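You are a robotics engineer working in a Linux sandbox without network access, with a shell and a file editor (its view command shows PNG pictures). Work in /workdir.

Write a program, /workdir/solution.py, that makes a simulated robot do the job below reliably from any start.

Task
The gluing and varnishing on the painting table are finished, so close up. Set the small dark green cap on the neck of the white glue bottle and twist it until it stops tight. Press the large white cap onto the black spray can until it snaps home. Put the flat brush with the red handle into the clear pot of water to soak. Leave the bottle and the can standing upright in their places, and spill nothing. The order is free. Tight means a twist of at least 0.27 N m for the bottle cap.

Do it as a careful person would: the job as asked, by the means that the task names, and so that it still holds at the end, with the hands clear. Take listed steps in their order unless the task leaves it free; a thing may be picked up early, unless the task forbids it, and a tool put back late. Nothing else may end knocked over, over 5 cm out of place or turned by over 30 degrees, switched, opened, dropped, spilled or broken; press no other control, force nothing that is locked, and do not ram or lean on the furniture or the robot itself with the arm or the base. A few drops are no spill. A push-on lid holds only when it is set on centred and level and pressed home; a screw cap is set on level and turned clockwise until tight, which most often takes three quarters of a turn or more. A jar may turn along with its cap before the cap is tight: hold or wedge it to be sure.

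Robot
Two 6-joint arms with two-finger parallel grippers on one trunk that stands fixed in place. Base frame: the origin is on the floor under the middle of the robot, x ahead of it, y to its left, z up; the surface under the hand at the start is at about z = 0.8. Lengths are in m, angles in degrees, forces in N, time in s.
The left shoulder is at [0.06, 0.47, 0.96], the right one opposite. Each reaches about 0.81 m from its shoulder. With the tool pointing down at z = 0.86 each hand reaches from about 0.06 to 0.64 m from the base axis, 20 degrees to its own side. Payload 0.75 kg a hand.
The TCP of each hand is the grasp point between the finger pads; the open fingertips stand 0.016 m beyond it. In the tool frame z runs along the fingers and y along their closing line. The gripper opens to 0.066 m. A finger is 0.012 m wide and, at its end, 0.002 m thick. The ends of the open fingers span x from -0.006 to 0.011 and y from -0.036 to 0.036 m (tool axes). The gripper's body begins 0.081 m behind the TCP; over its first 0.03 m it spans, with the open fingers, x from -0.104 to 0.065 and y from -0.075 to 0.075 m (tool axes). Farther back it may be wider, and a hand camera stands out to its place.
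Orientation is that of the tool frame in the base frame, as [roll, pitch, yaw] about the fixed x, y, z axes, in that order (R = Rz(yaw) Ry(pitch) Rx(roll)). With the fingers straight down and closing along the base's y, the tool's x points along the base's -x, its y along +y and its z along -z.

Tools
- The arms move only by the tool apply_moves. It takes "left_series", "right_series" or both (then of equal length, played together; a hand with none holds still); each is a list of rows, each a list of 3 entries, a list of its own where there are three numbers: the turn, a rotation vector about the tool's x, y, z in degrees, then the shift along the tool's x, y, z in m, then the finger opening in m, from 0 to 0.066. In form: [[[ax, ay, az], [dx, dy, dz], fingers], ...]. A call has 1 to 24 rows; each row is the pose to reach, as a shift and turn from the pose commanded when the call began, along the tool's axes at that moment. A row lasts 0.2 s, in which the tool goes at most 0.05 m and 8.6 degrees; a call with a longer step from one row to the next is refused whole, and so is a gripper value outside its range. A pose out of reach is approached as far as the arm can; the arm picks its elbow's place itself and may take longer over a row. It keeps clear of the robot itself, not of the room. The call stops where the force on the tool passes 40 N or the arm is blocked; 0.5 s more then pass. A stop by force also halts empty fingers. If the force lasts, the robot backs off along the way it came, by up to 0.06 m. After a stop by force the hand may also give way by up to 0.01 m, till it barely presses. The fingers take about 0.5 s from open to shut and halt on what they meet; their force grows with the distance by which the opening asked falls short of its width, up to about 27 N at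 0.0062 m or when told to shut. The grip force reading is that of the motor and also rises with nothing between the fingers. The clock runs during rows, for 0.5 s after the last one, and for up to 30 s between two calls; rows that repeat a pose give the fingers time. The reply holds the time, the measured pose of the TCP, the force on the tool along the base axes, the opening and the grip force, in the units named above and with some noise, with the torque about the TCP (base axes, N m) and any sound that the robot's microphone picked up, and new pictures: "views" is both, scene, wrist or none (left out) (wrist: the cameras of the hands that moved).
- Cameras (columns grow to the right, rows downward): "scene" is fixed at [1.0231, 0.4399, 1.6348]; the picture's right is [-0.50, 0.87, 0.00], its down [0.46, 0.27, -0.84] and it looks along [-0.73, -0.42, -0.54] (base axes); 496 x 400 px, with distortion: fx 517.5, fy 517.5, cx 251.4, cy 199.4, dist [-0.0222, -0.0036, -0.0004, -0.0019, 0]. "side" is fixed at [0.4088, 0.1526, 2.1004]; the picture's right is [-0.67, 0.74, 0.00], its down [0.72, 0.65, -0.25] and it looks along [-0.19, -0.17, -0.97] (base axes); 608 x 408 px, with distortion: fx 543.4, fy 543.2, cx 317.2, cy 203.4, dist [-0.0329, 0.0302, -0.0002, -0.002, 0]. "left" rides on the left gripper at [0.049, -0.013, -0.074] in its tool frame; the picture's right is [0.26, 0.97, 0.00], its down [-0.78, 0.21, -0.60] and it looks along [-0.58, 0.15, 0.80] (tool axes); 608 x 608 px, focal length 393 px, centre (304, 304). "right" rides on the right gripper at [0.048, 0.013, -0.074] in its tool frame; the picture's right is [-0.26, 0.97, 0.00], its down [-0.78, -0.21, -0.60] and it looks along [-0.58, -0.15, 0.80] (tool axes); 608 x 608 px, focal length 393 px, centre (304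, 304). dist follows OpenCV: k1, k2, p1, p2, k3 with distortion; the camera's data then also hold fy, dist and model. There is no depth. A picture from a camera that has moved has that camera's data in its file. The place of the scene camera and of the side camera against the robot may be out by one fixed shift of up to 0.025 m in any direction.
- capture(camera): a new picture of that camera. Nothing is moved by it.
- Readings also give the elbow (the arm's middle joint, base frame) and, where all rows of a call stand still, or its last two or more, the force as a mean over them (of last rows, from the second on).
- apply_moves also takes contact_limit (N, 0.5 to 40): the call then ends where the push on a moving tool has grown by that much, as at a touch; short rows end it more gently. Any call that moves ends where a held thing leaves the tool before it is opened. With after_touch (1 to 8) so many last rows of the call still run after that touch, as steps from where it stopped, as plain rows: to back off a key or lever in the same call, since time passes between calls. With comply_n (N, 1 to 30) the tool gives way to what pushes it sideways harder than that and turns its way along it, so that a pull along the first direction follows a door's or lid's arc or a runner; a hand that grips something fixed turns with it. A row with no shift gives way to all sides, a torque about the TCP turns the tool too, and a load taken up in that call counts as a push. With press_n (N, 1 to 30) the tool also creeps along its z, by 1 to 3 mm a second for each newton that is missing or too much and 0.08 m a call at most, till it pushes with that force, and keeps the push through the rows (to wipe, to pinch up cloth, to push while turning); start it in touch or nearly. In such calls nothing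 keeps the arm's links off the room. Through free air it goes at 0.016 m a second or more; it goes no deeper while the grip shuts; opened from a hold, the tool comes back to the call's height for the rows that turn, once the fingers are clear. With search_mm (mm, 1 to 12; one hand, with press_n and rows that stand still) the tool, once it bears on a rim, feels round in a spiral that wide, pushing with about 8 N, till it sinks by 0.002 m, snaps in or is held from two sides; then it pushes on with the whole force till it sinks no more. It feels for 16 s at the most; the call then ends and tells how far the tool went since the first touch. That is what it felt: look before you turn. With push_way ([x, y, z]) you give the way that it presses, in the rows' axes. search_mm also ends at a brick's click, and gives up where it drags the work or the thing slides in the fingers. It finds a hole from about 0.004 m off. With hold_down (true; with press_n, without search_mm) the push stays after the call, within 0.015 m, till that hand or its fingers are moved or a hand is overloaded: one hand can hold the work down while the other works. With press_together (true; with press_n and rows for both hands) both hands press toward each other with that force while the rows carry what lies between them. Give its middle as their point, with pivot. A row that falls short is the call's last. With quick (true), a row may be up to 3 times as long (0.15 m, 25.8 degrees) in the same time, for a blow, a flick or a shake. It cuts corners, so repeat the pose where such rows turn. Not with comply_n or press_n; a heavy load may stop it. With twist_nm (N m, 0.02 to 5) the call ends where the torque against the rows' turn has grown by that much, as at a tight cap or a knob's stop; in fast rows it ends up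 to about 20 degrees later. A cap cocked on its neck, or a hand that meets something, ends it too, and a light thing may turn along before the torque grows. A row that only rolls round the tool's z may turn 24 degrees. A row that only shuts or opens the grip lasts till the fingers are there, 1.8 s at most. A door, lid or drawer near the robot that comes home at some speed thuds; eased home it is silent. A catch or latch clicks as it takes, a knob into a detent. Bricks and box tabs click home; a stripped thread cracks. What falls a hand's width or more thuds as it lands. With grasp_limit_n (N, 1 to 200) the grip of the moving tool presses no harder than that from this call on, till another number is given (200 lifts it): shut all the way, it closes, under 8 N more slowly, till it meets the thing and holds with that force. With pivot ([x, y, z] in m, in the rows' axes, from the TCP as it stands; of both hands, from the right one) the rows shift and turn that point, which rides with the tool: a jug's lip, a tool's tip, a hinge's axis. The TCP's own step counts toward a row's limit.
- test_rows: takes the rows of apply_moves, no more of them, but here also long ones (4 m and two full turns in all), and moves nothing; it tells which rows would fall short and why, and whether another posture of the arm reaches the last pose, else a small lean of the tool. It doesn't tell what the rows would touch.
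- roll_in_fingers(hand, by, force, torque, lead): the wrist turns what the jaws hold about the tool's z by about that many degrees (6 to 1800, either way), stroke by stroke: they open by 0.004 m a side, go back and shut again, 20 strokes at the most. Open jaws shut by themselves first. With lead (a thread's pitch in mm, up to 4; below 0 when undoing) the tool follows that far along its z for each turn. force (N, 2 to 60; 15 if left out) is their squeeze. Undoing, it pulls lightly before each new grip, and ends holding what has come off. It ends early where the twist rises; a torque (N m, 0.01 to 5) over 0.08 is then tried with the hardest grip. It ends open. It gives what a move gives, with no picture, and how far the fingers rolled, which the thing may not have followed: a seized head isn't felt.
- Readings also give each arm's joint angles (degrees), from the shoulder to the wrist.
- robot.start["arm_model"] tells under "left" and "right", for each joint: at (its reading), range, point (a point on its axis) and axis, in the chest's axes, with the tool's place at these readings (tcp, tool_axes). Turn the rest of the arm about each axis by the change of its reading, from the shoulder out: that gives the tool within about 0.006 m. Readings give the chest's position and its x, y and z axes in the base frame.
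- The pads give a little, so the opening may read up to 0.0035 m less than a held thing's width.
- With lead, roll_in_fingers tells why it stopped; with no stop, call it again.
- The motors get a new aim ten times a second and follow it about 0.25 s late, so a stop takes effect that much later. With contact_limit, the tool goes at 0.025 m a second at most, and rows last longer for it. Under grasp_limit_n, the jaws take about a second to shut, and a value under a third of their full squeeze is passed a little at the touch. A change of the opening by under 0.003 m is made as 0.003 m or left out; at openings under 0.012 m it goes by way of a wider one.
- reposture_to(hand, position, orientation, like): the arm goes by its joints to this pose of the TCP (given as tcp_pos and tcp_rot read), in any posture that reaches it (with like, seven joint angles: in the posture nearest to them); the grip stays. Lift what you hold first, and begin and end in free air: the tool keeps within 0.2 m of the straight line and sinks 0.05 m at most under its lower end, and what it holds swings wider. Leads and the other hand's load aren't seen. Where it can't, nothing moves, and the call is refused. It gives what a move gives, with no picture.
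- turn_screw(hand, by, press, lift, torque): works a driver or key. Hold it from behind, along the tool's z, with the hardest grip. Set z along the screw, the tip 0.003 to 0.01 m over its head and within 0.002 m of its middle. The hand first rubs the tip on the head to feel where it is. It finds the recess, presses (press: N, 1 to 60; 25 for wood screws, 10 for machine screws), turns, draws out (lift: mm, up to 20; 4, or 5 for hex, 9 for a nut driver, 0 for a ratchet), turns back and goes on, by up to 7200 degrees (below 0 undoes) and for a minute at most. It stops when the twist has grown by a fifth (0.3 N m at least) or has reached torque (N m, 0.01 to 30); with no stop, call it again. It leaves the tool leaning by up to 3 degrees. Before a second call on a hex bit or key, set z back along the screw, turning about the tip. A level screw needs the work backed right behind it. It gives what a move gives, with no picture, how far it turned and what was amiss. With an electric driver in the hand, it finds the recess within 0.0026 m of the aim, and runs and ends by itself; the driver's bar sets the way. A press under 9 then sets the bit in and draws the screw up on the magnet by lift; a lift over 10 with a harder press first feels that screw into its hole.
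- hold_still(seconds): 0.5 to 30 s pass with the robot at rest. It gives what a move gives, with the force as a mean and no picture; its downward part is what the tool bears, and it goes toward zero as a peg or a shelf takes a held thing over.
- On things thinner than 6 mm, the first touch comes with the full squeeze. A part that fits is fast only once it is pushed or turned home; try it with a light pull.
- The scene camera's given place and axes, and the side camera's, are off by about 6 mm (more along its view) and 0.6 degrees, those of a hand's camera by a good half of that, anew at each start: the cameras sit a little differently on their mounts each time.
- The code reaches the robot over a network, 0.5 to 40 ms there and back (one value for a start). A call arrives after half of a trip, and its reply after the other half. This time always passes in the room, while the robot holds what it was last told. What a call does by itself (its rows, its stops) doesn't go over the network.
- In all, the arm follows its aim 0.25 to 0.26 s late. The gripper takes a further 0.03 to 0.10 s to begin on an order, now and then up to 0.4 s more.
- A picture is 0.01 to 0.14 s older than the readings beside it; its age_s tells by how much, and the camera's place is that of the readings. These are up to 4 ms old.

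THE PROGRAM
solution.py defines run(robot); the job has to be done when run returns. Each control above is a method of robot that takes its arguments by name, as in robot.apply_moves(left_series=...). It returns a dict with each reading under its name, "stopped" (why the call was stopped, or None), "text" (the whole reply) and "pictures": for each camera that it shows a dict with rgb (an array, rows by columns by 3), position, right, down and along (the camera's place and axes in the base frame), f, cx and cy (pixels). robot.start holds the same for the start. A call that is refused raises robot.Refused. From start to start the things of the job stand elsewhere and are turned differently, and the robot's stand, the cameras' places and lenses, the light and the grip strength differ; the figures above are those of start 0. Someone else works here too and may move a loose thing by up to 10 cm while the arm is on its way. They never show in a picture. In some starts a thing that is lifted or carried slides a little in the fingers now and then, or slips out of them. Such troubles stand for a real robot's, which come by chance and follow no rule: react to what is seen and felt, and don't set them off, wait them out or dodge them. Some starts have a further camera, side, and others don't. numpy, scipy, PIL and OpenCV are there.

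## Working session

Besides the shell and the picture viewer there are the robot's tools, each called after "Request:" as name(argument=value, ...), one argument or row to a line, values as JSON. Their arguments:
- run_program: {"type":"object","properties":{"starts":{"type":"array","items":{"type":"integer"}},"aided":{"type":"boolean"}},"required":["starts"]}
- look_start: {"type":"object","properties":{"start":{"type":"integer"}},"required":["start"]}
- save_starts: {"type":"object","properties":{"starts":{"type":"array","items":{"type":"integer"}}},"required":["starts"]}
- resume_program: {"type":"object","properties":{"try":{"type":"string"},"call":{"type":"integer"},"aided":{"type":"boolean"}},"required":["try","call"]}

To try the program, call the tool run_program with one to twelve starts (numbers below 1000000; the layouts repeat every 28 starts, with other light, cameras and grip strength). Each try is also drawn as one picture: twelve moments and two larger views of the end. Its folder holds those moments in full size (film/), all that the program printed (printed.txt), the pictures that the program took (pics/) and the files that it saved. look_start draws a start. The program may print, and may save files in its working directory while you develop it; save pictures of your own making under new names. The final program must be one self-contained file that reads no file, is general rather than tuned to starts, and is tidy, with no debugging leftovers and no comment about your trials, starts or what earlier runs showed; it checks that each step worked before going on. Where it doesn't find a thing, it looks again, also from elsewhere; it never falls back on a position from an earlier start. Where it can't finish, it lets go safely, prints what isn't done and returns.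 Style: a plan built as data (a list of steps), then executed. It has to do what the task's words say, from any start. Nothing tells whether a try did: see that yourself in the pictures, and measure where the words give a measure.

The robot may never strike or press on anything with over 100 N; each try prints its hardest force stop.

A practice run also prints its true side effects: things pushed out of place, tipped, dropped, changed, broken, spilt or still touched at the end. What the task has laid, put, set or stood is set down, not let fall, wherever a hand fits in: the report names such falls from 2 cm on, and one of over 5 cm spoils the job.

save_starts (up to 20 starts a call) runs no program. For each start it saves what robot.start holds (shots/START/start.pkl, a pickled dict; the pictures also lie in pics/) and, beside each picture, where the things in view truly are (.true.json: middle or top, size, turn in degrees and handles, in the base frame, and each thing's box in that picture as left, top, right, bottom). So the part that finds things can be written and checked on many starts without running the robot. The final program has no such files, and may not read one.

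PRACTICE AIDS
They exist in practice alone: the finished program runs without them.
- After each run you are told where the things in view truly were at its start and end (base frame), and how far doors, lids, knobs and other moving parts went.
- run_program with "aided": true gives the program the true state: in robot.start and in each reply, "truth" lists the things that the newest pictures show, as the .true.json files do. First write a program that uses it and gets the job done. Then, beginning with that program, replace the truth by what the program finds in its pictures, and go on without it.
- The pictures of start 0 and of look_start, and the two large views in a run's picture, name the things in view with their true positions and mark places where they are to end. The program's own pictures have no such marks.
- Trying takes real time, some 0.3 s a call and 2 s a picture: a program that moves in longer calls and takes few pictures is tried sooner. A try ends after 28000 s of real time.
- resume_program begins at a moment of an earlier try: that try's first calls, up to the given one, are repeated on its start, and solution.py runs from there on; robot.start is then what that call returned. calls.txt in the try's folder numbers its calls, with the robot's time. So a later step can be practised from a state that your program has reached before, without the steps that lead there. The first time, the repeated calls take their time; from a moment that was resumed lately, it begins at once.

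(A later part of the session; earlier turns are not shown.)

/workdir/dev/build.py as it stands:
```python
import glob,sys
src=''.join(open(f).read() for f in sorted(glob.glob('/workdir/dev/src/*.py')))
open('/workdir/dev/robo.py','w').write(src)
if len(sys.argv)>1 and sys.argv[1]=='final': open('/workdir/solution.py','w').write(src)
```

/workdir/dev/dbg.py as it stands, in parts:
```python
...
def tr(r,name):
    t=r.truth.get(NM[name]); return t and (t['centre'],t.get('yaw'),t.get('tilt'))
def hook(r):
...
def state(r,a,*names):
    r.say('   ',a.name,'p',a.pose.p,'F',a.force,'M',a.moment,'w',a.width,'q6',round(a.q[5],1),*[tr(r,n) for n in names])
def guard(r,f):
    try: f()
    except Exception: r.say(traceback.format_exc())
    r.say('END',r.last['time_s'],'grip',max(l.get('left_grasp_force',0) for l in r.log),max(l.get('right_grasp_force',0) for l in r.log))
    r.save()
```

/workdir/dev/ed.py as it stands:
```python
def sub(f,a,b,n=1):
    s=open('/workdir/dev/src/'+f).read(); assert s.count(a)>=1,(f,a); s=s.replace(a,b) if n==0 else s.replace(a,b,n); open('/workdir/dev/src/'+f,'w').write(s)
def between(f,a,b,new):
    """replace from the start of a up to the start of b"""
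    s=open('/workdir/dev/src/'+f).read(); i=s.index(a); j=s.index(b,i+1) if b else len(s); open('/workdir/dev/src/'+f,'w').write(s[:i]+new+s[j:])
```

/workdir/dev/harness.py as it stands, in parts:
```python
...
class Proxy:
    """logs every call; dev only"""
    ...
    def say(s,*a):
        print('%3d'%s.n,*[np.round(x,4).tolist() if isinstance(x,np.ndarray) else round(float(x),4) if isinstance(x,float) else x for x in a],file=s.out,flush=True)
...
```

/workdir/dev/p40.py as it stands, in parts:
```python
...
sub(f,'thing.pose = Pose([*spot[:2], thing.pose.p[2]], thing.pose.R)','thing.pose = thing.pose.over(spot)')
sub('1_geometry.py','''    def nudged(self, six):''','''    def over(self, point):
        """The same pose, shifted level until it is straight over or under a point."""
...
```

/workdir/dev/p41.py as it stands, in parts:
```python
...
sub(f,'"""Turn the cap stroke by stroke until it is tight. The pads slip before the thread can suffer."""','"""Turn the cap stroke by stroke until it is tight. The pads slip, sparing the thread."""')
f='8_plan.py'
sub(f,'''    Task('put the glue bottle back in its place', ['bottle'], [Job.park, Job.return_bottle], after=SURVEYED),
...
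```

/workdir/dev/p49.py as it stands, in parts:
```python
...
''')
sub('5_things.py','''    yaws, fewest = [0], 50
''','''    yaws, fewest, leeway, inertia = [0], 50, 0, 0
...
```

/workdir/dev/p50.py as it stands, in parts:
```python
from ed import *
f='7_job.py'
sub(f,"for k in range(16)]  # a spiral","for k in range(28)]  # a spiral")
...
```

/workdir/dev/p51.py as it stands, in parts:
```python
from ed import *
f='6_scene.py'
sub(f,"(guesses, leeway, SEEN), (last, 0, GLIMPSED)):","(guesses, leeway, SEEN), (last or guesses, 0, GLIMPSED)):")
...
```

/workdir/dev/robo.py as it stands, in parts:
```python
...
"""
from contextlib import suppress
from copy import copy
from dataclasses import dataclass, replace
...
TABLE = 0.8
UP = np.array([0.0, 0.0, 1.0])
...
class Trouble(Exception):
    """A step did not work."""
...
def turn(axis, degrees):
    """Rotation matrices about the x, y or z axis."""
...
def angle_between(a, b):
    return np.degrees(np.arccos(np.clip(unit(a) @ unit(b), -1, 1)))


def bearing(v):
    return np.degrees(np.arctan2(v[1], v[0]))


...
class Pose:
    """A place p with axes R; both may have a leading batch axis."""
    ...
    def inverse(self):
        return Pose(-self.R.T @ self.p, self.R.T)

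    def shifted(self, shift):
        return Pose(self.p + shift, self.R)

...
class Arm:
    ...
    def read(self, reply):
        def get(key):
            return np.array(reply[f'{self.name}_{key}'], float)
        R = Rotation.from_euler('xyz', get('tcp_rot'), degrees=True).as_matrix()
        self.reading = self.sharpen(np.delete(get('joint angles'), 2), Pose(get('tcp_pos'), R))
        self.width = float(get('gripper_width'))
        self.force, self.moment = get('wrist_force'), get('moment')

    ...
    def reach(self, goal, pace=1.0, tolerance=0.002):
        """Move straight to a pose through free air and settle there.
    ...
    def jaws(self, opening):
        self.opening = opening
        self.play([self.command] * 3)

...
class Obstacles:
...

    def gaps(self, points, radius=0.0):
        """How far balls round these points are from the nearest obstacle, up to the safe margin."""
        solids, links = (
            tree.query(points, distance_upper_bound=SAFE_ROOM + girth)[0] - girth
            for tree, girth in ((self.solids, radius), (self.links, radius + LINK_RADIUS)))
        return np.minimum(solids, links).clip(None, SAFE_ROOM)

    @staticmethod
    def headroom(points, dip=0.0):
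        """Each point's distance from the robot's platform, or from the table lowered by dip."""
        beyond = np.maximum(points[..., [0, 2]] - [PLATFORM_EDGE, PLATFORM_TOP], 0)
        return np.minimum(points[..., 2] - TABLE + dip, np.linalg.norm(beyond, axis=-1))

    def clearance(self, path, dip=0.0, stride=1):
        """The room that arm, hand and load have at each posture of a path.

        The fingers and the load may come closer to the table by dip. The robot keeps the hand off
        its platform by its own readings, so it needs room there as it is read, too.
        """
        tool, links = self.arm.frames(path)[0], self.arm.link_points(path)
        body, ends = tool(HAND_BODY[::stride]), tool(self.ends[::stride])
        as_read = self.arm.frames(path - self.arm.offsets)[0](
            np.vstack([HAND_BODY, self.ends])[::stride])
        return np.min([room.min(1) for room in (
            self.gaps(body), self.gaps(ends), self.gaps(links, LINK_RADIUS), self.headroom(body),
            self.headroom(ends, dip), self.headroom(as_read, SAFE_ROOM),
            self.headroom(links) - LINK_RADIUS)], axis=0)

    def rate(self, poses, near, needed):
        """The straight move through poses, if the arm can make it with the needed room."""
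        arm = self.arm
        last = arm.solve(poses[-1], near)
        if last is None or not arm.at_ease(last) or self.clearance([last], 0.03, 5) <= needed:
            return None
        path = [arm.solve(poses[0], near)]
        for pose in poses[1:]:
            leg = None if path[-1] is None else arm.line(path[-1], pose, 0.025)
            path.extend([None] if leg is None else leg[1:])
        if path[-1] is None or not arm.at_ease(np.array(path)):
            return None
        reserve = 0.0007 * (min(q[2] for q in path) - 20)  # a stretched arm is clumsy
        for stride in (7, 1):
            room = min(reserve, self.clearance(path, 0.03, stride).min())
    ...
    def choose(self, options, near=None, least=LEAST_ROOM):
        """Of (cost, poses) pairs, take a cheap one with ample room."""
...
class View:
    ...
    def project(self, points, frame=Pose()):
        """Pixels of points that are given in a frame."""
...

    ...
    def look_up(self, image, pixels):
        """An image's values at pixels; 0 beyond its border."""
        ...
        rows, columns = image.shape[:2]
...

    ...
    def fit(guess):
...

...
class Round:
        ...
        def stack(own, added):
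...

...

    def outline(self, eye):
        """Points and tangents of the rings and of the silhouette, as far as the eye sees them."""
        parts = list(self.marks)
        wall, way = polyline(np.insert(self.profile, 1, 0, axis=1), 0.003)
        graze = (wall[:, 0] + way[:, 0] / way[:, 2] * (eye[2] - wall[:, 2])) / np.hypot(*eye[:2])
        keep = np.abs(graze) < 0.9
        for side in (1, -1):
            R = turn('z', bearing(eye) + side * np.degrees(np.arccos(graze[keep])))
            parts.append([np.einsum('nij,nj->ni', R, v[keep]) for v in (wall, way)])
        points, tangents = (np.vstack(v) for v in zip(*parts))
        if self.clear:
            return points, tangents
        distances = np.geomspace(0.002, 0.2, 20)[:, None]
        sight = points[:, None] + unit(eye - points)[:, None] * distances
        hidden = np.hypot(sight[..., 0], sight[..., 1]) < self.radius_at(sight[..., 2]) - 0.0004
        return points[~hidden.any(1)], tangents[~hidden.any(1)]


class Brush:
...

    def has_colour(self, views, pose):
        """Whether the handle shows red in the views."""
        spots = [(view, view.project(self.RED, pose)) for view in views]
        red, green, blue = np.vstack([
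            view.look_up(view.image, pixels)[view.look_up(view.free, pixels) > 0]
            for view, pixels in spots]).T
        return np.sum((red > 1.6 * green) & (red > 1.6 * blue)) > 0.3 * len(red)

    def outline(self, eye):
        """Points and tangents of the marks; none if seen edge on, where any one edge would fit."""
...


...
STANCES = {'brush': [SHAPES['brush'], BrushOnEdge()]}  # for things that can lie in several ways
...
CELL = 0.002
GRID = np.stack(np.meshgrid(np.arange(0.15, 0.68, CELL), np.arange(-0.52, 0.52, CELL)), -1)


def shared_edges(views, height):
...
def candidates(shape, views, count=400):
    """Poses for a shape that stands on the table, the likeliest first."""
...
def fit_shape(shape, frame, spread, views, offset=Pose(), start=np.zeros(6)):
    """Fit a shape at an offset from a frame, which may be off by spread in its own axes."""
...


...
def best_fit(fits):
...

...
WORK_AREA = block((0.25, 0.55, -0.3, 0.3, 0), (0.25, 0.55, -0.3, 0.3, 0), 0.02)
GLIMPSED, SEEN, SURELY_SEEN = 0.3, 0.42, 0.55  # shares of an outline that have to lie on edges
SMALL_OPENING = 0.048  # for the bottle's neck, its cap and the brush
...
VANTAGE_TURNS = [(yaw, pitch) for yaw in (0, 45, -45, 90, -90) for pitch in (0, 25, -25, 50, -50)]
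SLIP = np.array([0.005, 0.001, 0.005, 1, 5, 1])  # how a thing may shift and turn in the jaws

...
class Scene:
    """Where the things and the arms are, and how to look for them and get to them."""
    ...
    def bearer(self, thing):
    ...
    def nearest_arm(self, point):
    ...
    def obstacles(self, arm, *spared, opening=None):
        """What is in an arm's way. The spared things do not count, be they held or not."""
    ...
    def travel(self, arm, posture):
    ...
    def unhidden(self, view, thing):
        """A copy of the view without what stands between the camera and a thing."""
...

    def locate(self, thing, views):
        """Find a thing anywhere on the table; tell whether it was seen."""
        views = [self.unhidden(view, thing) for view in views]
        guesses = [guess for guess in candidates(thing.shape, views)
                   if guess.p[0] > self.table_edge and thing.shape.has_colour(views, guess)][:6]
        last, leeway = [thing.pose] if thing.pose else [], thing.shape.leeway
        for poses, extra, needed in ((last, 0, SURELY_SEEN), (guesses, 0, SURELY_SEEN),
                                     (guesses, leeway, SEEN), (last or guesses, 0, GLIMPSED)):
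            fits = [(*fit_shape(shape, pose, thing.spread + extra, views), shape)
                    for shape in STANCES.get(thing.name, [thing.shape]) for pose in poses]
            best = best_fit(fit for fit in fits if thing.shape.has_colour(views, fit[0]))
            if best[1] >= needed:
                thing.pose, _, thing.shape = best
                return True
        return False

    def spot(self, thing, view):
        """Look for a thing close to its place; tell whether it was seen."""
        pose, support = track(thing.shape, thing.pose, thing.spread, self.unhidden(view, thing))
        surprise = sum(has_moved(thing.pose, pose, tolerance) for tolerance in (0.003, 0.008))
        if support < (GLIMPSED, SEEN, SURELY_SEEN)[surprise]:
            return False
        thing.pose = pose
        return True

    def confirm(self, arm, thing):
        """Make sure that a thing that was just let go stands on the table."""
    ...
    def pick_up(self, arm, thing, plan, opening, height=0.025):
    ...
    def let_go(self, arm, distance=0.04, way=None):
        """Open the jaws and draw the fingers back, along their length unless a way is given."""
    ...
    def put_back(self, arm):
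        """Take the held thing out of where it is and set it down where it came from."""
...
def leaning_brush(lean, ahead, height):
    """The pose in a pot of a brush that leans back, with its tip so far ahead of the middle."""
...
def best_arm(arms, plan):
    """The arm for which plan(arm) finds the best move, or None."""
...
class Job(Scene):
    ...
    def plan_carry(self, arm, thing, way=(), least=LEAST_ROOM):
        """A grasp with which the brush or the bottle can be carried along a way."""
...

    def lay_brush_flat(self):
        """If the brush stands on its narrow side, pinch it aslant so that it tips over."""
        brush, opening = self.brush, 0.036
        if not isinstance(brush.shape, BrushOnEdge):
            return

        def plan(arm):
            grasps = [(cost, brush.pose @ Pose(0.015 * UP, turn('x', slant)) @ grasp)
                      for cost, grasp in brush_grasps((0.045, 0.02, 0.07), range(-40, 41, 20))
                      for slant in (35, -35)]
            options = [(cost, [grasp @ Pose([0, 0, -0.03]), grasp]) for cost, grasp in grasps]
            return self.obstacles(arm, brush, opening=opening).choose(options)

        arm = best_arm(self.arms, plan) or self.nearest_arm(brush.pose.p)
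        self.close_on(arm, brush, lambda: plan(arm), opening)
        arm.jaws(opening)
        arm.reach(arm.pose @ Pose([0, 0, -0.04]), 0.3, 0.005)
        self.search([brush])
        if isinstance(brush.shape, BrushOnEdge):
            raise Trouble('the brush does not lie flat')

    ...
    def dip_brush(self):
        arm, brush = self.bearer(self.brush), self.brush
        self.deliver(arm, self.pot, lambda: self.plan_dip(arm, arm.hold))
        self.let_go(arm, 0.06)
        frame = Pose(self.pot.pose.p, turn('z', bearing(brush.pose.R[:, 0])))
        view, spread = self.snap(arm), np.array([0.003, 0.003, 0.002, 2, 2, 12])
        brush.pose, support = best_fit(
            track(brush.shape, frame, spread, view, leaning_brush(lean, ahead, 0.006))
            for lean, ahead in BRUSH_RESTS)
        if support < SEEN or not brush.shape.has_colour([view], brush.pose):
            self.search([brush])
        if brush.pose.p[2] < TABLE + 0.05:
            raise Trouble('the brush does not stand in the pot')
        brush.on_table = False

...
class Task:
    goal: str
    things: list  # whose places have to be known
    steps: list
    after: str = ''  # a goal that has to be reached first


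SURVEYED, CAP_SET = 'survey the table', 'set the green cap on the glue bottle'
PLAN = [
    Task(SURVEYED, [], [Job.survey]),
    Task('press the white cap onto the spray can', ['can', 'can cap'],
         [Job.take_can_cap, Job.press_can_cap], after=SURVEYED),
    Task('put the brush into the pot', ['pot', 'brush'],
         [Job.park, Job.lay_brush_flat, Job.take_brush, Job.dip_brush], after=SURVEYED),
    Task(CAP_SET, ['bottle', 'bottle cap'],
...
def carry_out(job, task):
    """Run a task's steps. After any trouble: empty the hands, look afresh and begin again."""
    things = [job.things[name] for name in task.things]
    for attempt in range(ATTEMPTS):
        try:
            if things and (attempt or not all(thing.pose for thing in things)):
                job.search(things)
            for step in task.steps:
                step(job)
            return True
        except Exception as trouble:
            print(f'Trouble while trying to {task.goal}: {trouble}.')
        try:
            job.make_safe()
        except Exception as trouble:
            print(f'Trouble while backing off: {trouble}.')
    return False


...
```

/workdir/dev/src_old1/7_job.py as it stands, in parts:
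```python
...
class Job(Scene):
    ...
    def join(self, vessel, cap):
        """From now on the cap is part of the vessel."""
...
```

```bash
cd /workdir/dev; cat dbg.py; cat e7.py; cat ck.txt; cat t41.py; cat ed.py
```

```text
"""dev hooks: logs estimates against the truth, checkpoints"""
import robo,pickle,os,time,traceback,numpy as np,cv2
from robo import *
from harness import Proxy
NM={'bottle':'glue bottle','bottle cap':'bottle cap','can':'spray can','can cap':'spray can cap','pot':'brush pot','brush':'small brush'}
def tr(r,name):
    t=r.truth.get(NM[name]); return t and (t['centre'],t.get('yaw'),t.get('tilt'))
def hook(r):
    last={}
    bf=robo.best_fit
    def best_fit(fits):
        o=bf(fits); last['fit']=o; return o
    robo.best_fit=best_fit
    loc=Scene.locate
    def locate(s,thing,views):
        b=thing.pose; ok=loc(s,thing,views); p,sup=last['fit'][:2]; t=tr(r,thing.name)
        r.say('LOCATE',thing.name+'!EDGE'*isinstance(thing.shape,BrushOnEdge),len(views),ok,'sup',round(sup,2),'p',p and p.p,'moved',b and p and np.round((p.p-b.p)*1e3,1),'err',t and p and np.round((p.p[:2]-t[0][:2])*1e3,1))
        return ok
    Scene.locate=locate
    sp=Scene.spot
    def spot(s,thing,view):
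        b=thing.pose; ok=sp(s,thing,view); p,sup=last['fit']; t=tr(r,thing.name)
        r.say('locate',thing.name,1,ok,'sup',round(sup,2),'p',p.p,'moved',np.round((p.p-b.p)*1e3,1),'err',t and np.round((p.p[:2]-t[0][:2])*1e3,1))
        overlay(r,view,thing.shape,p,'loc_'+thing.name)
        return ok
    Scene.spot=spot
    ch=Scene.check_hold
    def check_hold(s,arm,view):
        b=arm.hold; n=arm.held.name; sh=arm.held.shape
        fits=[]; tk=robo.track
        def track(*a): fits.append(tk(*a)); return fits[-1]
        robo.track=track
        try: return ch(s,arm,view)
        finally:
            robo.track=tk; h=arm.hold; p=view.tool@h
            sup=max(f[1] for f in fits if h is b or np.linalg.norm(f[0].p-p.p)<1e-6)
            r.say('hold',n,'sup',round(sup,2),'p',np.round(h.p*1e3,1),'change',np.round((h.p-b.p)*1e3,1),np.round(to_rotvec(h.R@b.R.T),1),'w',arm.width,'truth',tr(r,n))
            overlay(r,view,sh,p,'hold_'+n)
    Scene.check_hold=check_hold
    pr=Scene.seems_gone
    def seems_gone(s,thing,view):
        o=pr(s,thing,view); r.say('gone?',thing.name,int(o),round(last['fit'][1],2),tr(r,thing.name)); return o
    Scene.seems_gone=seems_gone
    lc=Job.leave_cap
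    def leave_cap(s,arm,vessel,height):
        tk=robo.track
        def track(shape,*a):
            o=tk(shape,*a); r.say('presence',vessel.name,'' if shape is vessel.shape else 'capped',round(o[1],2),tr(r,vessel.name)); overlay(r,a[2],shape,o[0],'pres_'+vessel.name+'c'*(shape is not vessel.shape)); return o
        robo.track=track
        try: return lc(s,arm,vessel,height)
        finally: robo.track=tk
    Job.leave_cap=leave_cap
    ps=Arm.press
    def press(s,*a,**k):
        o=ps(s,*a,**k); r.say('press',a[:2],'p',s.pose.p,'F',s.force,'Mz',s.moment[2],'q6',round(s.q[5])); return o
    Arm.press=press
    def wrap(f):
        def g(J):
            r.say('=====',f.__name__,r.last['time_s']); save(r,J,False)
            try: return f(J)
            except Exception as e: r.say('!!!!!',repr(e) if isinstance(e,Trouble) else traceback.format_exc()); raise
            finally:
                if f.__name__=='dip_brush' and 'fit' in last: r.say('brush fit',last['fit'][1],last['fit'][0].p,tr(r,'brush'))
        return g
    for t in {id(t):t for t in PLAN}.values(): t.steps=[wrap(f) for f in t.steps]
    Scene.make_safe=wrap(Scene.make_safe)
    sn=Scene.snap
    def snap(s,arm):
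        last['view']=sn(s,arm); return last['view']
    Scene.snap=snap
    re=Arm.reach
    def reach(s,goal,*a,**k):
        n=r.n; o=re(s,goal,*a,**k); e=goal.offset_to(s.pose)
        r.say('reach',s.name,goal.p,'calls',r.n-n,'err',np.round(e[:3]*1e3,1),np.round(e[3:],1),'q',np.round(s.q)); return o
    Arm.reach=reach
    rp=Arm.reposture
    def reposture(s,q):
        q0=s.q; t=r.last['time_s']
        try: rp(s,q)
        finally: r.say('reposture',s.name,np.round(q0),'->',np.round(q),'err',np.round(s.q-q,1),'dt',r.last['time_s']-t)
    Arm.reposture=reposture
    jw=Arm.jaws
    def jaws(s,o,**k):
        jw(s,o,**k); r.say('jaws',s.name,o,'->',s.width,'at',s.pose.p)
    Arm.jaws=jaws
def overlay(r,v,sh,pose,tag):
    im=v.rgb[...,::-1].copy(); im[v.free==0]=im[v.free==0]//2+np.uint8([60,0,0])
    uv=v.project(sh.outline((pose.inverse()@v.pose).p)[0],pose)
    for u in uv.clip(-1e4,1e4): cv2.circle(im,tuple(int(k) for k in np.rint(u*8)),9,(0,0,255),-1,cv2.LINE_AA,3)
    os.makedirs('ov',exist_ok=True); cv2.imwrite('ov/%03d_%s.jpg'%(r.n,tag.replace(' ','_')),im)
def save(r,S,say=True):
    S.robot=None; an=S.angles; S.angles=None
    for x in S.arms: x.robot=None
    pickle.dump((S,r.n,r.start,r.truth),open('ck_%03d.pkl'%r.n,'wb')); S.robot=r; S.angles=an
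    for x in S.arms: x.robot=r
    if say: r.say('checkpoint',r.n)
def restore(r,f):
    S,r.n,r.start,r.truth=pickle.load(open(f,'rb')); S.robot=r; S.angles=cycle(OTHER_ANGLES); next(S.angles)
    for x in S.arms: x.robot=r
    return S
def state(r,a,*names):
    r.say('   ',a.name,'p',a.pose.p,'F',a.force,'M',a.moment,'w',a.width,'q6',round(a.q[5],1),*[tr(r,n) for n in names])
def guard(r,f):
    try: f()
    except Exception: r.say(traceback.format_exc())
    r.say('END',r.last['time_s'],'grip',max(l.get('left_grasp_force',0) for l in r.log),max(l.get('right_grasp_force',0) for l in r.log))
    r.save()
import sys; sys.path.insert(0,'/workdir/dev')
import dbg,robo
from dbg import *
CK=open('/workdir/dev/ck.txt').read().strip()
def run(robot):
    r=dbg.Proxy(robot); dbg.hook(r)
    def go():
        J=restore(r,CK)
        for t in PLAN[2:]: r.say(t.goal,carry_out(J,t))
    dbg.guard(r,go)
/workdir/runs/052_start181/ck_136.pkl
"""plan take_brush from given checkpoints"""
from dbg import *
import glob,sys,re,time
class Done(Exception): pass
def carry(s,arm,thing,goal):
    m=s.plan_carry(arm,thing,s.low_way(arm,thing,goal)); g=thing.pose.inverse()@m.poses[1]
    s.moves.append((thing.name,arm.name,np.round(goal.p-thing.pose.p,2)[:2].tolist(),round(thing.pose.offset_to(goal)[5]),round(g([PAD_TIP])[0,0],3),round(angle_between(g.axis,-UP)),round(m.room*1e3))); thing.pose=goal
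Job.carry=carry
Job.park=lambda s,*a:None
def pick_up(s,arm,thing,plan,*a): s.moves.append((arm.name,round(plan().room*1e3))); raise Done
Job.pick_up=pick_up
def trial(J):
    J.moves=[]; t=time.time()
    try: J.take_brush()
    except Done: o='ok'
    except Trouble as e: o=str(e)
    return '%s %s %.0fs'%(o,J.moves,time.time()-t)
if __name__=='__main__':
  for d in sys.argv[1:]:
    d='/workdir/runs/'+d
    for n in sorted(set(map(int,re.findall(r'(\d+) ===== take_brush',open(d+'/dev.txt').read()))))[:2]:
        J=pickle.load(open(d+'/ck_%03d.pkl'%n,'rb'))[0]
        print(d[-12:],n,J.brush.pose.p.round(3),round(bearing(J.brush.pose.R[:,0])),trial(J),flush=True)
def sub(f,a,b,n=1):
    s=open('/workdir/dev/src/'+f).read(); assert s.count(a)>=1,(f,a); s=s.replace(a,b) if n==0 else s.replace(a,b,n); open('/workdir/dev/src/'+f,'w').write(s)
def between(f,a,b,new):
    """replace from the start of a up to the start of b"""
    s=open('/workdir/dev/src/'+f).read(); i=s.index(a); j=s.index(b,i+1) if b else len(s); open('/workdir/dev/src/'+f,'w').write(s[:i]+new+s[j:])
```

```bash
cd /workdir/dev; cp -r src src_old10; cat > p60.py <<'EOF'
from ed import *
sub('5_things.py', '''    @staticmethod
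    def has_colour(views, pose):
        return True
''', '''    @staticmethod
    def has_colour(views, pose):
        return True

    @staticmethod
    def propped_poses(views):
        return []
''')
between('5_things.py', '''    def has_colour(self, views, pose):
        """Whether the handle''', '''    def outline(self, eye):
        """Points and tangents of the marks; none''', '''    @staticmethod
    def redness(views, points):
        """For each point: how many views show it red, and how many show it at all."""
        reds = seen = 0
        for view in views:
            pixels, (red, green, blue) = view.project(points), np.moveaxis(view.image, 2, 0)
            reds = reds + view.look_up(view.free * (red > 1.6 * np.maximum(green, blue)), pixels)
            seen = seen + view.look_up(view.free, pixels)
        return reds, seen

    def has_colour(self, views, pose):
        """Whether the handle shows red in the views."""
        reds, seen = self.redness(views, pose(self.RED))
        return reds.sum() > 0.3 * seen.sum()

    def propped_poses(self, views):
        """Poses of a brush that rests on other things, from the red that shows above the table."""
        reds, seen = self.redness(views, AIR)
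        cloud = AIR[reds > 0.5 * seen + 1]
        if len(cloud) < 5:
            return []
        cloud = cloud[np.linalg.norm(cloud - np.median(cloud, axis=0), axis=1) < 0.1]
        axis = np.linalg.eigh(np.cov(cloud.T))[1][:, 2]
        return [Pose(cloud.mean(0), turn('z', bearing(way)) @ turn('y', 90 - angle_between(way, -UP))
                     @ turn('x', roll)) @ Pose([x, 0, -0.005])
                for way in (axis, -axis) for roll in (0, 35, -35, 90) for x in (0.01, 0.03, 0.05)]

''')
sub('5_things.py', '''GRID = np.stack(np.meshgrid(np.arange(0.15, 0.68, CELL), np.arange(-0.52, 0.52, CELL)), -1)
''', '''GRID = np.stack(np.meshgrid(np.arange(0.15, 0.68, CELL), np.arange(-0.52, 0.52, CELL)), -1)
AIR = np.mgrid[0.2:0.65:0.005, -0.45:0.45:0.005, TABLE + 0.025:TABLE + 0.2:0.005].reshape(3, -1).T
''')
between('6_scene.py', '''    def locate(self, thing, views):''', '''    def spot(self, thing, view):''', '''    def guesses(self, thing, views):
        """Batches of shapes and poses to try, with their leeway and the support that they need."""
        shapes = STANCES.get(thing.name, [thing.shape])
        last = [thing.pose] if thing.pose else []
        yield shapes, last, 0, SURELY_SEEN
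        standing = [pose for pose in candidates(thing.shape, views)
                    if pose.p[0] > self.table_edge and thing.shape.has_colour(views, pose)][:6]
        yield shapes, standing, 0, SURELY_SEEN
        yield shapes, standing, thing.shape.leeway, SEEN
        yield shapes[:1], thing.shape.propped_poses(views), PROPPED_LEEWAY, SEEN
        yield shapes, last or standing, 0, GLIMPSED

    def locate(self, thing, views):
        """Find a thing anywhere on the table; tell whether it was seen."""
        views = [self.unhidden(view, thing) for view in views]
        for shapes, poses, leeway, needed in self.guesses(thing, views):
            fits = [(*fit_shape(shape, pose, thing.spread + leeway, views), shape)
                    for shape, pose in product(shapes, poses)]
            best = best_fit(fit for fit in fits if thing.shape.has_colour(views, fit[0]))
            if best[1] >= needed:
                thing.pose, _, thing.shape = best
                return True
        return False

''')
sub('6_scene.py', '''SLIP = np.array(''', '''PROPPED_LEEWAY = np.array([0.004, 0, 0.005, 12, 6, 2])  # for a thing that rests on other things
SLIP = np.array(''')
sub('7_job.py', '''    def lay_brush_flat(self):''', '''    def brush_soaks(self):
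        """Whether the brush stands in the pot with its bristles down."""
        x, y, z = self.brush.pose([[0.045, 0, 0.005]])[0] - self.pot.pose.p
        return np.hypot(x, y) < self.pot.shape.radius and z < 0.085

    def lay_brush_down(self):
        """If the brush has fallen onto other things, lift it off and lay it on a free spot."""
        brush = self.brush
        if brush.pose.p[2] < TABLE + 0.02:
            return
        arm = (best_arm(self.arms, lambda arm: self.plan_carry(arm, brush))
               or self.nearest_arm(brush.pose.p))
        self.pick_up(arm, brush, lambda: self.plan_carry(arm, brush), SMALL_OPENING, 0.04)
        spots = [Pose(point + TABLE * UP, turn('z', yaw))
                 for point in WORK_AREA if point[0] > 0.3 for yaw in range(0, 360, 45)]
        options = [(0.03 * np.linalg.norm(spot.p - brush.pose.p), [spot @ arm.hold.inverse()])
                   for spot in spots]
        brush.pose = self.obstacles(arm).choose(options).poses[0] @ arm.hold
        self.put_back(arm)
        self.confirm(arm, brush)

    def lay_brush_flat(self):''')
sub('7_job.py', '''        if brush.pose.p[2] < TABLE + 0.05:
            raise''', '''        if not self.brush_soaks():
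            raise''')
sub('8_plan.py', '''    after: str = ''  # a goal that has to be reached first
''', '''    after: str = ''  # a goal that has to be reached first
    is_done: Callable = None  # for a goal that a slip may bring about
''')
sub('8_plan.py', '''         [Job.park, Job.lay_brush_flat, Job.take_brush, Job.dip_brush], after=SURVEYED),''',
'''         [Job.park, Job.lay_brush_down, Job.lay_brush_flat, Job.take_brush, Job.dip_brush],
         after=SURVEYED, is_done=Job.brush_soaks),''')
sub('8_plan.py', '''            for step in task.steps:
                step(job)
            return True''', '''            if not (task.is_done and task.is_done(job)):
                for step in task.steps:
                    step(job)
            return True''')
sub('1_geometry.py', 'from contextlib import suppress\n', 'from collections.abc import Callable\nfrom contextlib import suppress\n')
EOF
python p60.py; python build.py; awk 'length>100' robo.py
cat > e9.py <<'EOF'
import sys; sys.path.insert(0,'/workdir/dev')
import dbg,robo,pickle
from dbg import *
def run(robot):
    r=dbg.Proxy(robot)
    real=Job.dip_brush; state={'n':0}
    def dip_brush(J):
        state['n']+=1
        if state['n']>1: return real(J)
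        arm=J.bearer(J.brush); pot=J.pot; seed=int(1e4*abs(robot.start['left_tcp_pos'][0])+1e4*abs(robot.start['right_tcp_pos'][1])); dice=np.random.default_rng(seed)
        import os; f='/workdir/dev/kinds.txt'; ks=open(f).read().split(); kind=int(ks[0]); open(f,'w').write(' '.join(ks[1:]+ks[:1]))
        opts=[]
        for yaw in dice.permutation(24)*15:
            fr=Pose(pot.pose.p,turn('z',yaw))
            if kind==0: goal=fr@Pose([dice.uniform(-0.035,0.0),dice.uniform(-0.015,0.015),0.127])
            if kind==1: goal=fr@leaning_brush(dice.uniform(28,45),0,0.004); l=np.radians(90-angle_between(goal.R[:,0],-UP)); goal=goal.shifted(fr.R[:,0]*(0.0425+0.013+0.115/np.tan(l)))
            if kind==2: goal=fr@leaning_brush(15,0,0.09)
            if kind==3: goal=fr@leaning_brush(dice.uniform(20,50),dice.uniform(0.04,0.1),0.15).shifted([0,dice.uniform(-0.02,0.02),0])
            opts.append((1e-4*len(opts),[goal.shifted(0.06*UP)@arm.hold.inverse(),goal@arm.hold.inverse()]))
        m=J.obstacles(arm,J.brush,opening=SMALL_OPENING).choose(opts,least=0.002)
        J.travel(arm,m.posture); arm.reach(m.poses[1],0.4)
        arm.jaws(SMALL_OPENING); place=J.brush.pose; J.let_go(arm,0.06); J.brush.pose=place
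        r.say('DROPPED kind',kind,tr(r,'brush'))
        raise Trouble('test drop')
    Job.dip_brush=dip_brush; PLAN[2].steps[-1]=dip_brush
    la=Scene.locate_all
    def locate_all(J,views):
        if state['n']:
            J.robot=None; an=J.angles; J.angles=None
            for x in J.arms: x.robot=None
            pickle.dump((J,views,r.truth),open('views_%03d.pkl'%r.n,'wb')); J.robot=r; J.angles=an
            for x in J.arms: x.robot=r
        return la(J,views)
    Scene.locate_all=locate_all
    dbg.hook(r); robo.ATTEMPTS=4
    def go():
        J=Job(r)
        for t in (PLAN[0],PLAN[2]): r.say(t.goal,carry_out(J,t))
    dbg.guard(r,go)
EOF
echo "0 1 2 3 1 0" > kinds.txt; cp e9.py ../solution.py
```

```text
        return [Pose(cloud.mean(0), turn('z', bearing(way)) @ turn('y', 90 - angle_between(way, -UP))
```

```bash
cd /workdir/dev; python - <<'EOF'
from ed import *
between('5_things.py','''        axis = np.linalg.eigh(np.cov(cloud.T))''','''    def outline(self, eye):
        """Points and tangents of the marks; none''','''        axis = np.linalg.eigh(np.cov(cloud.T))[1][:, 2]
        ways = [turn('z', bearing(way)) @ turn('y', 90 - angle_between(way, -UP))
                for way in (axis, -axis)]
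        return [Pose(cloud.mean(0), R @ turn('x', roll)) @ Pose([x, 0, -0.005])
                for R, roll, x in product(ways, (0, 35, -35, 90), (0.01, 0.03, 0.05))]

''')
EOF
python build.py; awk 'length>100' robo.py; python -c "import robo"
```

```text
(no output)
```

Request:
run_program(
  starts=[0,1,2,3,4,5],
  aided=true,
)

```text
start 0: the program ran to its end; ended at 213 s after 96 calls; force stops 0; side effects: none; picture: runs/062_start0/film.png
truly, at the start (base frame, m): glue bottle middle [0.346, 0.194, 0.878], turned 95.0 degrees; spray can middle [0.325, -0.206, 0.905], turned 14.0 degrees; small brush middle [0.27, -0.053, 0.805], turned -90.0 degrees; brush pot middle [0.364, -0.086, 0.86], turned -105.0 degrees; spray nozzle middle [0.325, -0.206, 1.022], slid to -0.0 (shut 0.0, open 0.003); bottle cap middle [0.29, 0.13, 0.809], turned -90.0 degrees; spray can cap middle [0.31, -0.31, 0.827], turned -90.0 degrees
truly, at the end (base frame, m): glue bottle middle [0.346, 0.194, 0.878], turned 95.0 degrees; spray can middle [0.325, -0.206, 0.905], turned 14.0 degrees; small brush middle [0.373, -0.111, 0.896], turned 105.0 degrees; brush pot middle [0.364, -0.086, 0.86], turned -105.0 degrees; spray nozzle middle [0.325, -0.206, 1.022], slid to -0.0 (shut 0.0, open 0.003); spray can cap middle [0.31, -0.31, 0.827], turned -90.0 degrees; bottle cap middle [0.29, 0.13, 0.809], turned -90.0 degrees
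truly, parts that move: spray nozzle slides from 0 (shut) to 3 (open) mm: -0 at the start, -0 to -0 on the way, -0 at the end
Trouble while trying to put the brush into the pot: test drop.

start 1: the program ran to its end; ended at 426 s after 201 calls; force stops 0; side effects: none; picture: runs/062_start1/film.png
truly, at the start (base frame, m): glue bottle middle [0.396, 0.223, 0.878], turned 85.0 degrees; spray can middle [0.415, -0.164, 0.905], turned -87.0 degrees; small brush middle [0.321, -0.005, 0.805], turned 90.0 degrees; brush pot middle [0.404, 0.009, 0.86], turned -3.0 degrees; spray nozzle middle [0.415, -0.164, 1.022], slid to -0.0 (shut 0.0, open 0.003); bottle cap middle [0.29, 0.18, 0.809], turned -90.0 degrees; spray can cap middle [0.31, -0.26, 0.827], turned -90.0 degrees
truly, at the end (base frame, m): glue bottle middle [0.396, 0.223, 0.878], turned 85.0 degrees; spray can middle [0.415, -0.164, 0.905], turned -87.0 degrees; small brush middle [0.412, -0.002, 0.887], turned 125.0 degrees; brush pot middle [0.404, 0.009, 0.86], turned -3.0 degrees; spray nozzle middle [0.415, -0.164, 1.022], slid to -0.0 (shut 0.0, open 0.003); bottle cap middle [0.29, 0.18, 0.809], turned -90.0 degrees; spray can cap middle [0.31, -0.26, 0.827], turned -90.0 degrees
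truly, parts that move: spray nozzle slides from 0 (shut) to 3 (open) mm: -0 at the start, -0 to -0 on the way, -0 at the end
Trouble while trying to put the brush into the pot: test drop.

start 2: the program ran to its end; ended at 440 s after 224 calls; force stops 0; side effects: none; picture: runs/062_start2/film.png
truly, at the start (base frame, m): glue bottle middle [0.427, 0.229, 0.878], turned 172.0 degrees; spray can middle [0.464, -0.196, 0.905], turned 35.0 degrees; small brush middle [0.31, 0.044, 0.805], turned 71.0 degrees; brush pot middle [0.435, 0.003, 0.86], turned -16.0 degrees; spray nozzle middle [0.464, -0.196, 1.022], slid to -0.0 (shut 0.0, open 0.003); bottle cap middle [0.34, 0.18, 0.809], turned -90.0 degrees; spray can cap middle [0.36, -0.26, 0.827], turned -90.0 degrees
truly, at the end (base frame, m): glue bottle middle [0.427, 0.229, 0.878], turned 172.0 degrees; spray can middle [0.464, -0.196, 0.905], turned 35.0 degrees; small brush middle [0.455, 0.025, 0.898], turned -127.0 degrees; brush pot middle [0.435, 0.003, 0.86], turned -16.0 degrees; spray nozzle middle [0.464, -0.196, 1.022], slid to -0.0 (shut 0.0, open 0.003); bottle cap middle [0.34, 0.18, 0.809], turned -90.0 degrees; spray can cap middle [0.36, -0.26, 0.827], turned -90.0 degrees
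truly, parts that move: spray nozzle slides from 0 (shut) to 3 (open) mm: -0 at the start, -0 to -0 on the way, -0 at the end
Trouble while trying to put the brush into the pot: the brush is not where it was.
Trouble while trying to put the brush into the pot: test drop.

start 3: the program ran to its end; ended at 414 s after 205 calls; force stops 1, the hardest at 43 N; side effects: none; picture: runs/062_start3/film.png
truly, at the start (base frame, m): glue bottle middle [0.404, 0.104, 0.878], turned 84.0 degrees; spray can middle [0.46, -0.204, 0.905], turned 50.0 degrees; small brush middle [0.314, -0.14, 0.805], turned 99.0 degrees; brush pot middle [0.419, -0.064, 0.86], turned -90.0 degrees; spray nozzle middle [0.46, -0.204, 1.022], slid to -0.0 (shut 0.0, open 0.003); bottle cap middle [0.34, 0.13, 0.809], turned -90.0 degrees; spray can cap middle [0.36, -0.31, 0.827], turned -90.0 degrees
truly, at the end (base frame, m): glue bottle middle [0.404, 0.104, 0.878], turned 84.0 degrees; spray can middle [0.46, -0.204, 0.905], turned 50.0 degrees; small brush middle [0.432, -0.055, 0.887], turned -141.0 degrees; brush pot middle [0.422, -0.063, 0.86], turned -90.0 degrees; spray nozzle middle [0.46, -0.204, 1.022], slid to -0.0 (shut 0.0, open 0.003); bottle cap middle [0.34, 0.13, 0.809], turned -90.0 degrees; spray can cap middle [0.36, -0.31, 0.827], turned -90.0 degrees
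truly, parts that move: spray nozzle slides from 0 (shut) to 3 (open) mm: -0 at the start, -0 to -0 on the way, -0 at the end
Trouble while trying to put the brush into the pot: test drop.
Trouble while trying to put the brush into the pot: stopped in row 1 (right hand): the force on the tool passed its limit at 43 N (the readings are from after the stop); the commanded pose is now the measured one.

start 4: the program ran to its end; ended at 321 s after 153 calls; force stops 0; side effects: none; picture: runs/062_start4/film.png
truly, at the start (base frame, m): glue bottle middle [0.4, 0.054, 0.878], turned -131.0 degrees; spray can middle [0.468, -0.268, 0.905], turned 172.0 degrees; small brush middle [0.292, -0.032, 0.805], turned -67.0 degrees; brush pot middle [0.452, -0.129, 0.86], turned -79.0 degrees; spray nozzle middle [0.468, -0.268, 1.022], slid to -0.0 (shut 0.0, open 0.003); spray can cap middle [0.36, -0.31, 0.827], turned -90.0 degrees; bottle cap middle [0.34, 0.13, 0.809], turned -90.0 degrees
truly, at the end (base frame, m): glue bottle middle [0.4, 0.054, 0.878], turned -131.0 degrees; spray can middle [0.468, -0.268, 0.905], turned 172.0 degrees; small brush middle [0.474, -0.114, 0.896], turned -136.0 degrees; brush pot middle [0.452, -0.129, 0.86], turned -79.0 degrees; spray nozzle middle [0.468, -0.268, 1.022], slid to -0.0 (shut 0.0, open 0.003); spray can cap middle [0.36, -0.31, 0.827], turned -90.0 degrees; bottle cap middle [0.34, 0.13, 0.809], turned -90.0 degrees
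truly, parts that move: spray nozzle slides from 0 (shut) to 3 (open) mm: -0 at the start, -0 to -0 on the way, -0 at the end
Trouble while trying to put the brush into the pot: test drop.

start 5: the program ran to its end; ended at 314 s after 162 calls; force stops 0; side effects: none; picture: runs/062_start5/film.png
truly, at the start (base frame, m): glue bottle middle [0.424, 0.248, 0.878], turned -2.0 degrees; spray can middle [0.301, -0.168, 0.905], turned 130.0 degrees; small brush middle [0.356, 0.06, 0.805], turned 179.0 degrees; brush pot middle [0.413, -0.035, 0.86], turned 14.0 degrees; spray nozzle middle [0.301, -0.168, 1.022], slid to -0.0 (shut 0.0, open 0.003); bottle cap middle [0.34, 0.18, 0.809], turned -90.0 degrees; spray can cap middle [0.36, -0.26, 0.827], turned -90.0 degrees
truly, at the end (base frame, m): glue bottle middle [0.424, 0.248, 0.878], turned -2.0 degrees; spray can middle [0.301, -0.168, 0.905], turned 130.0 degrees; small brush middle [0.42, -0.046, 0.887], turned 112.0 degrees; brush pot middle [0.413, -0.035, 0.86], turned 14.0 degrees; spray nozzle middle [0.301, -0.168, 1.022], slid to -0.0 (shut 0.0, open 0.003); bottle cap middle [0.34, 0.18, 0.809], turned -90.0 degrees; spray can cap middle [0.36, -0.26, 0.827], turned -90.0 degrees
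truly, parts that move: spray nozzle slides from 0 (shut) to 3 (open) mm: -0 at the start, -0 to -0 on the way, -0 at the end
Trouble while trying to put the brush into the pot: the left hand has no room to work.
```

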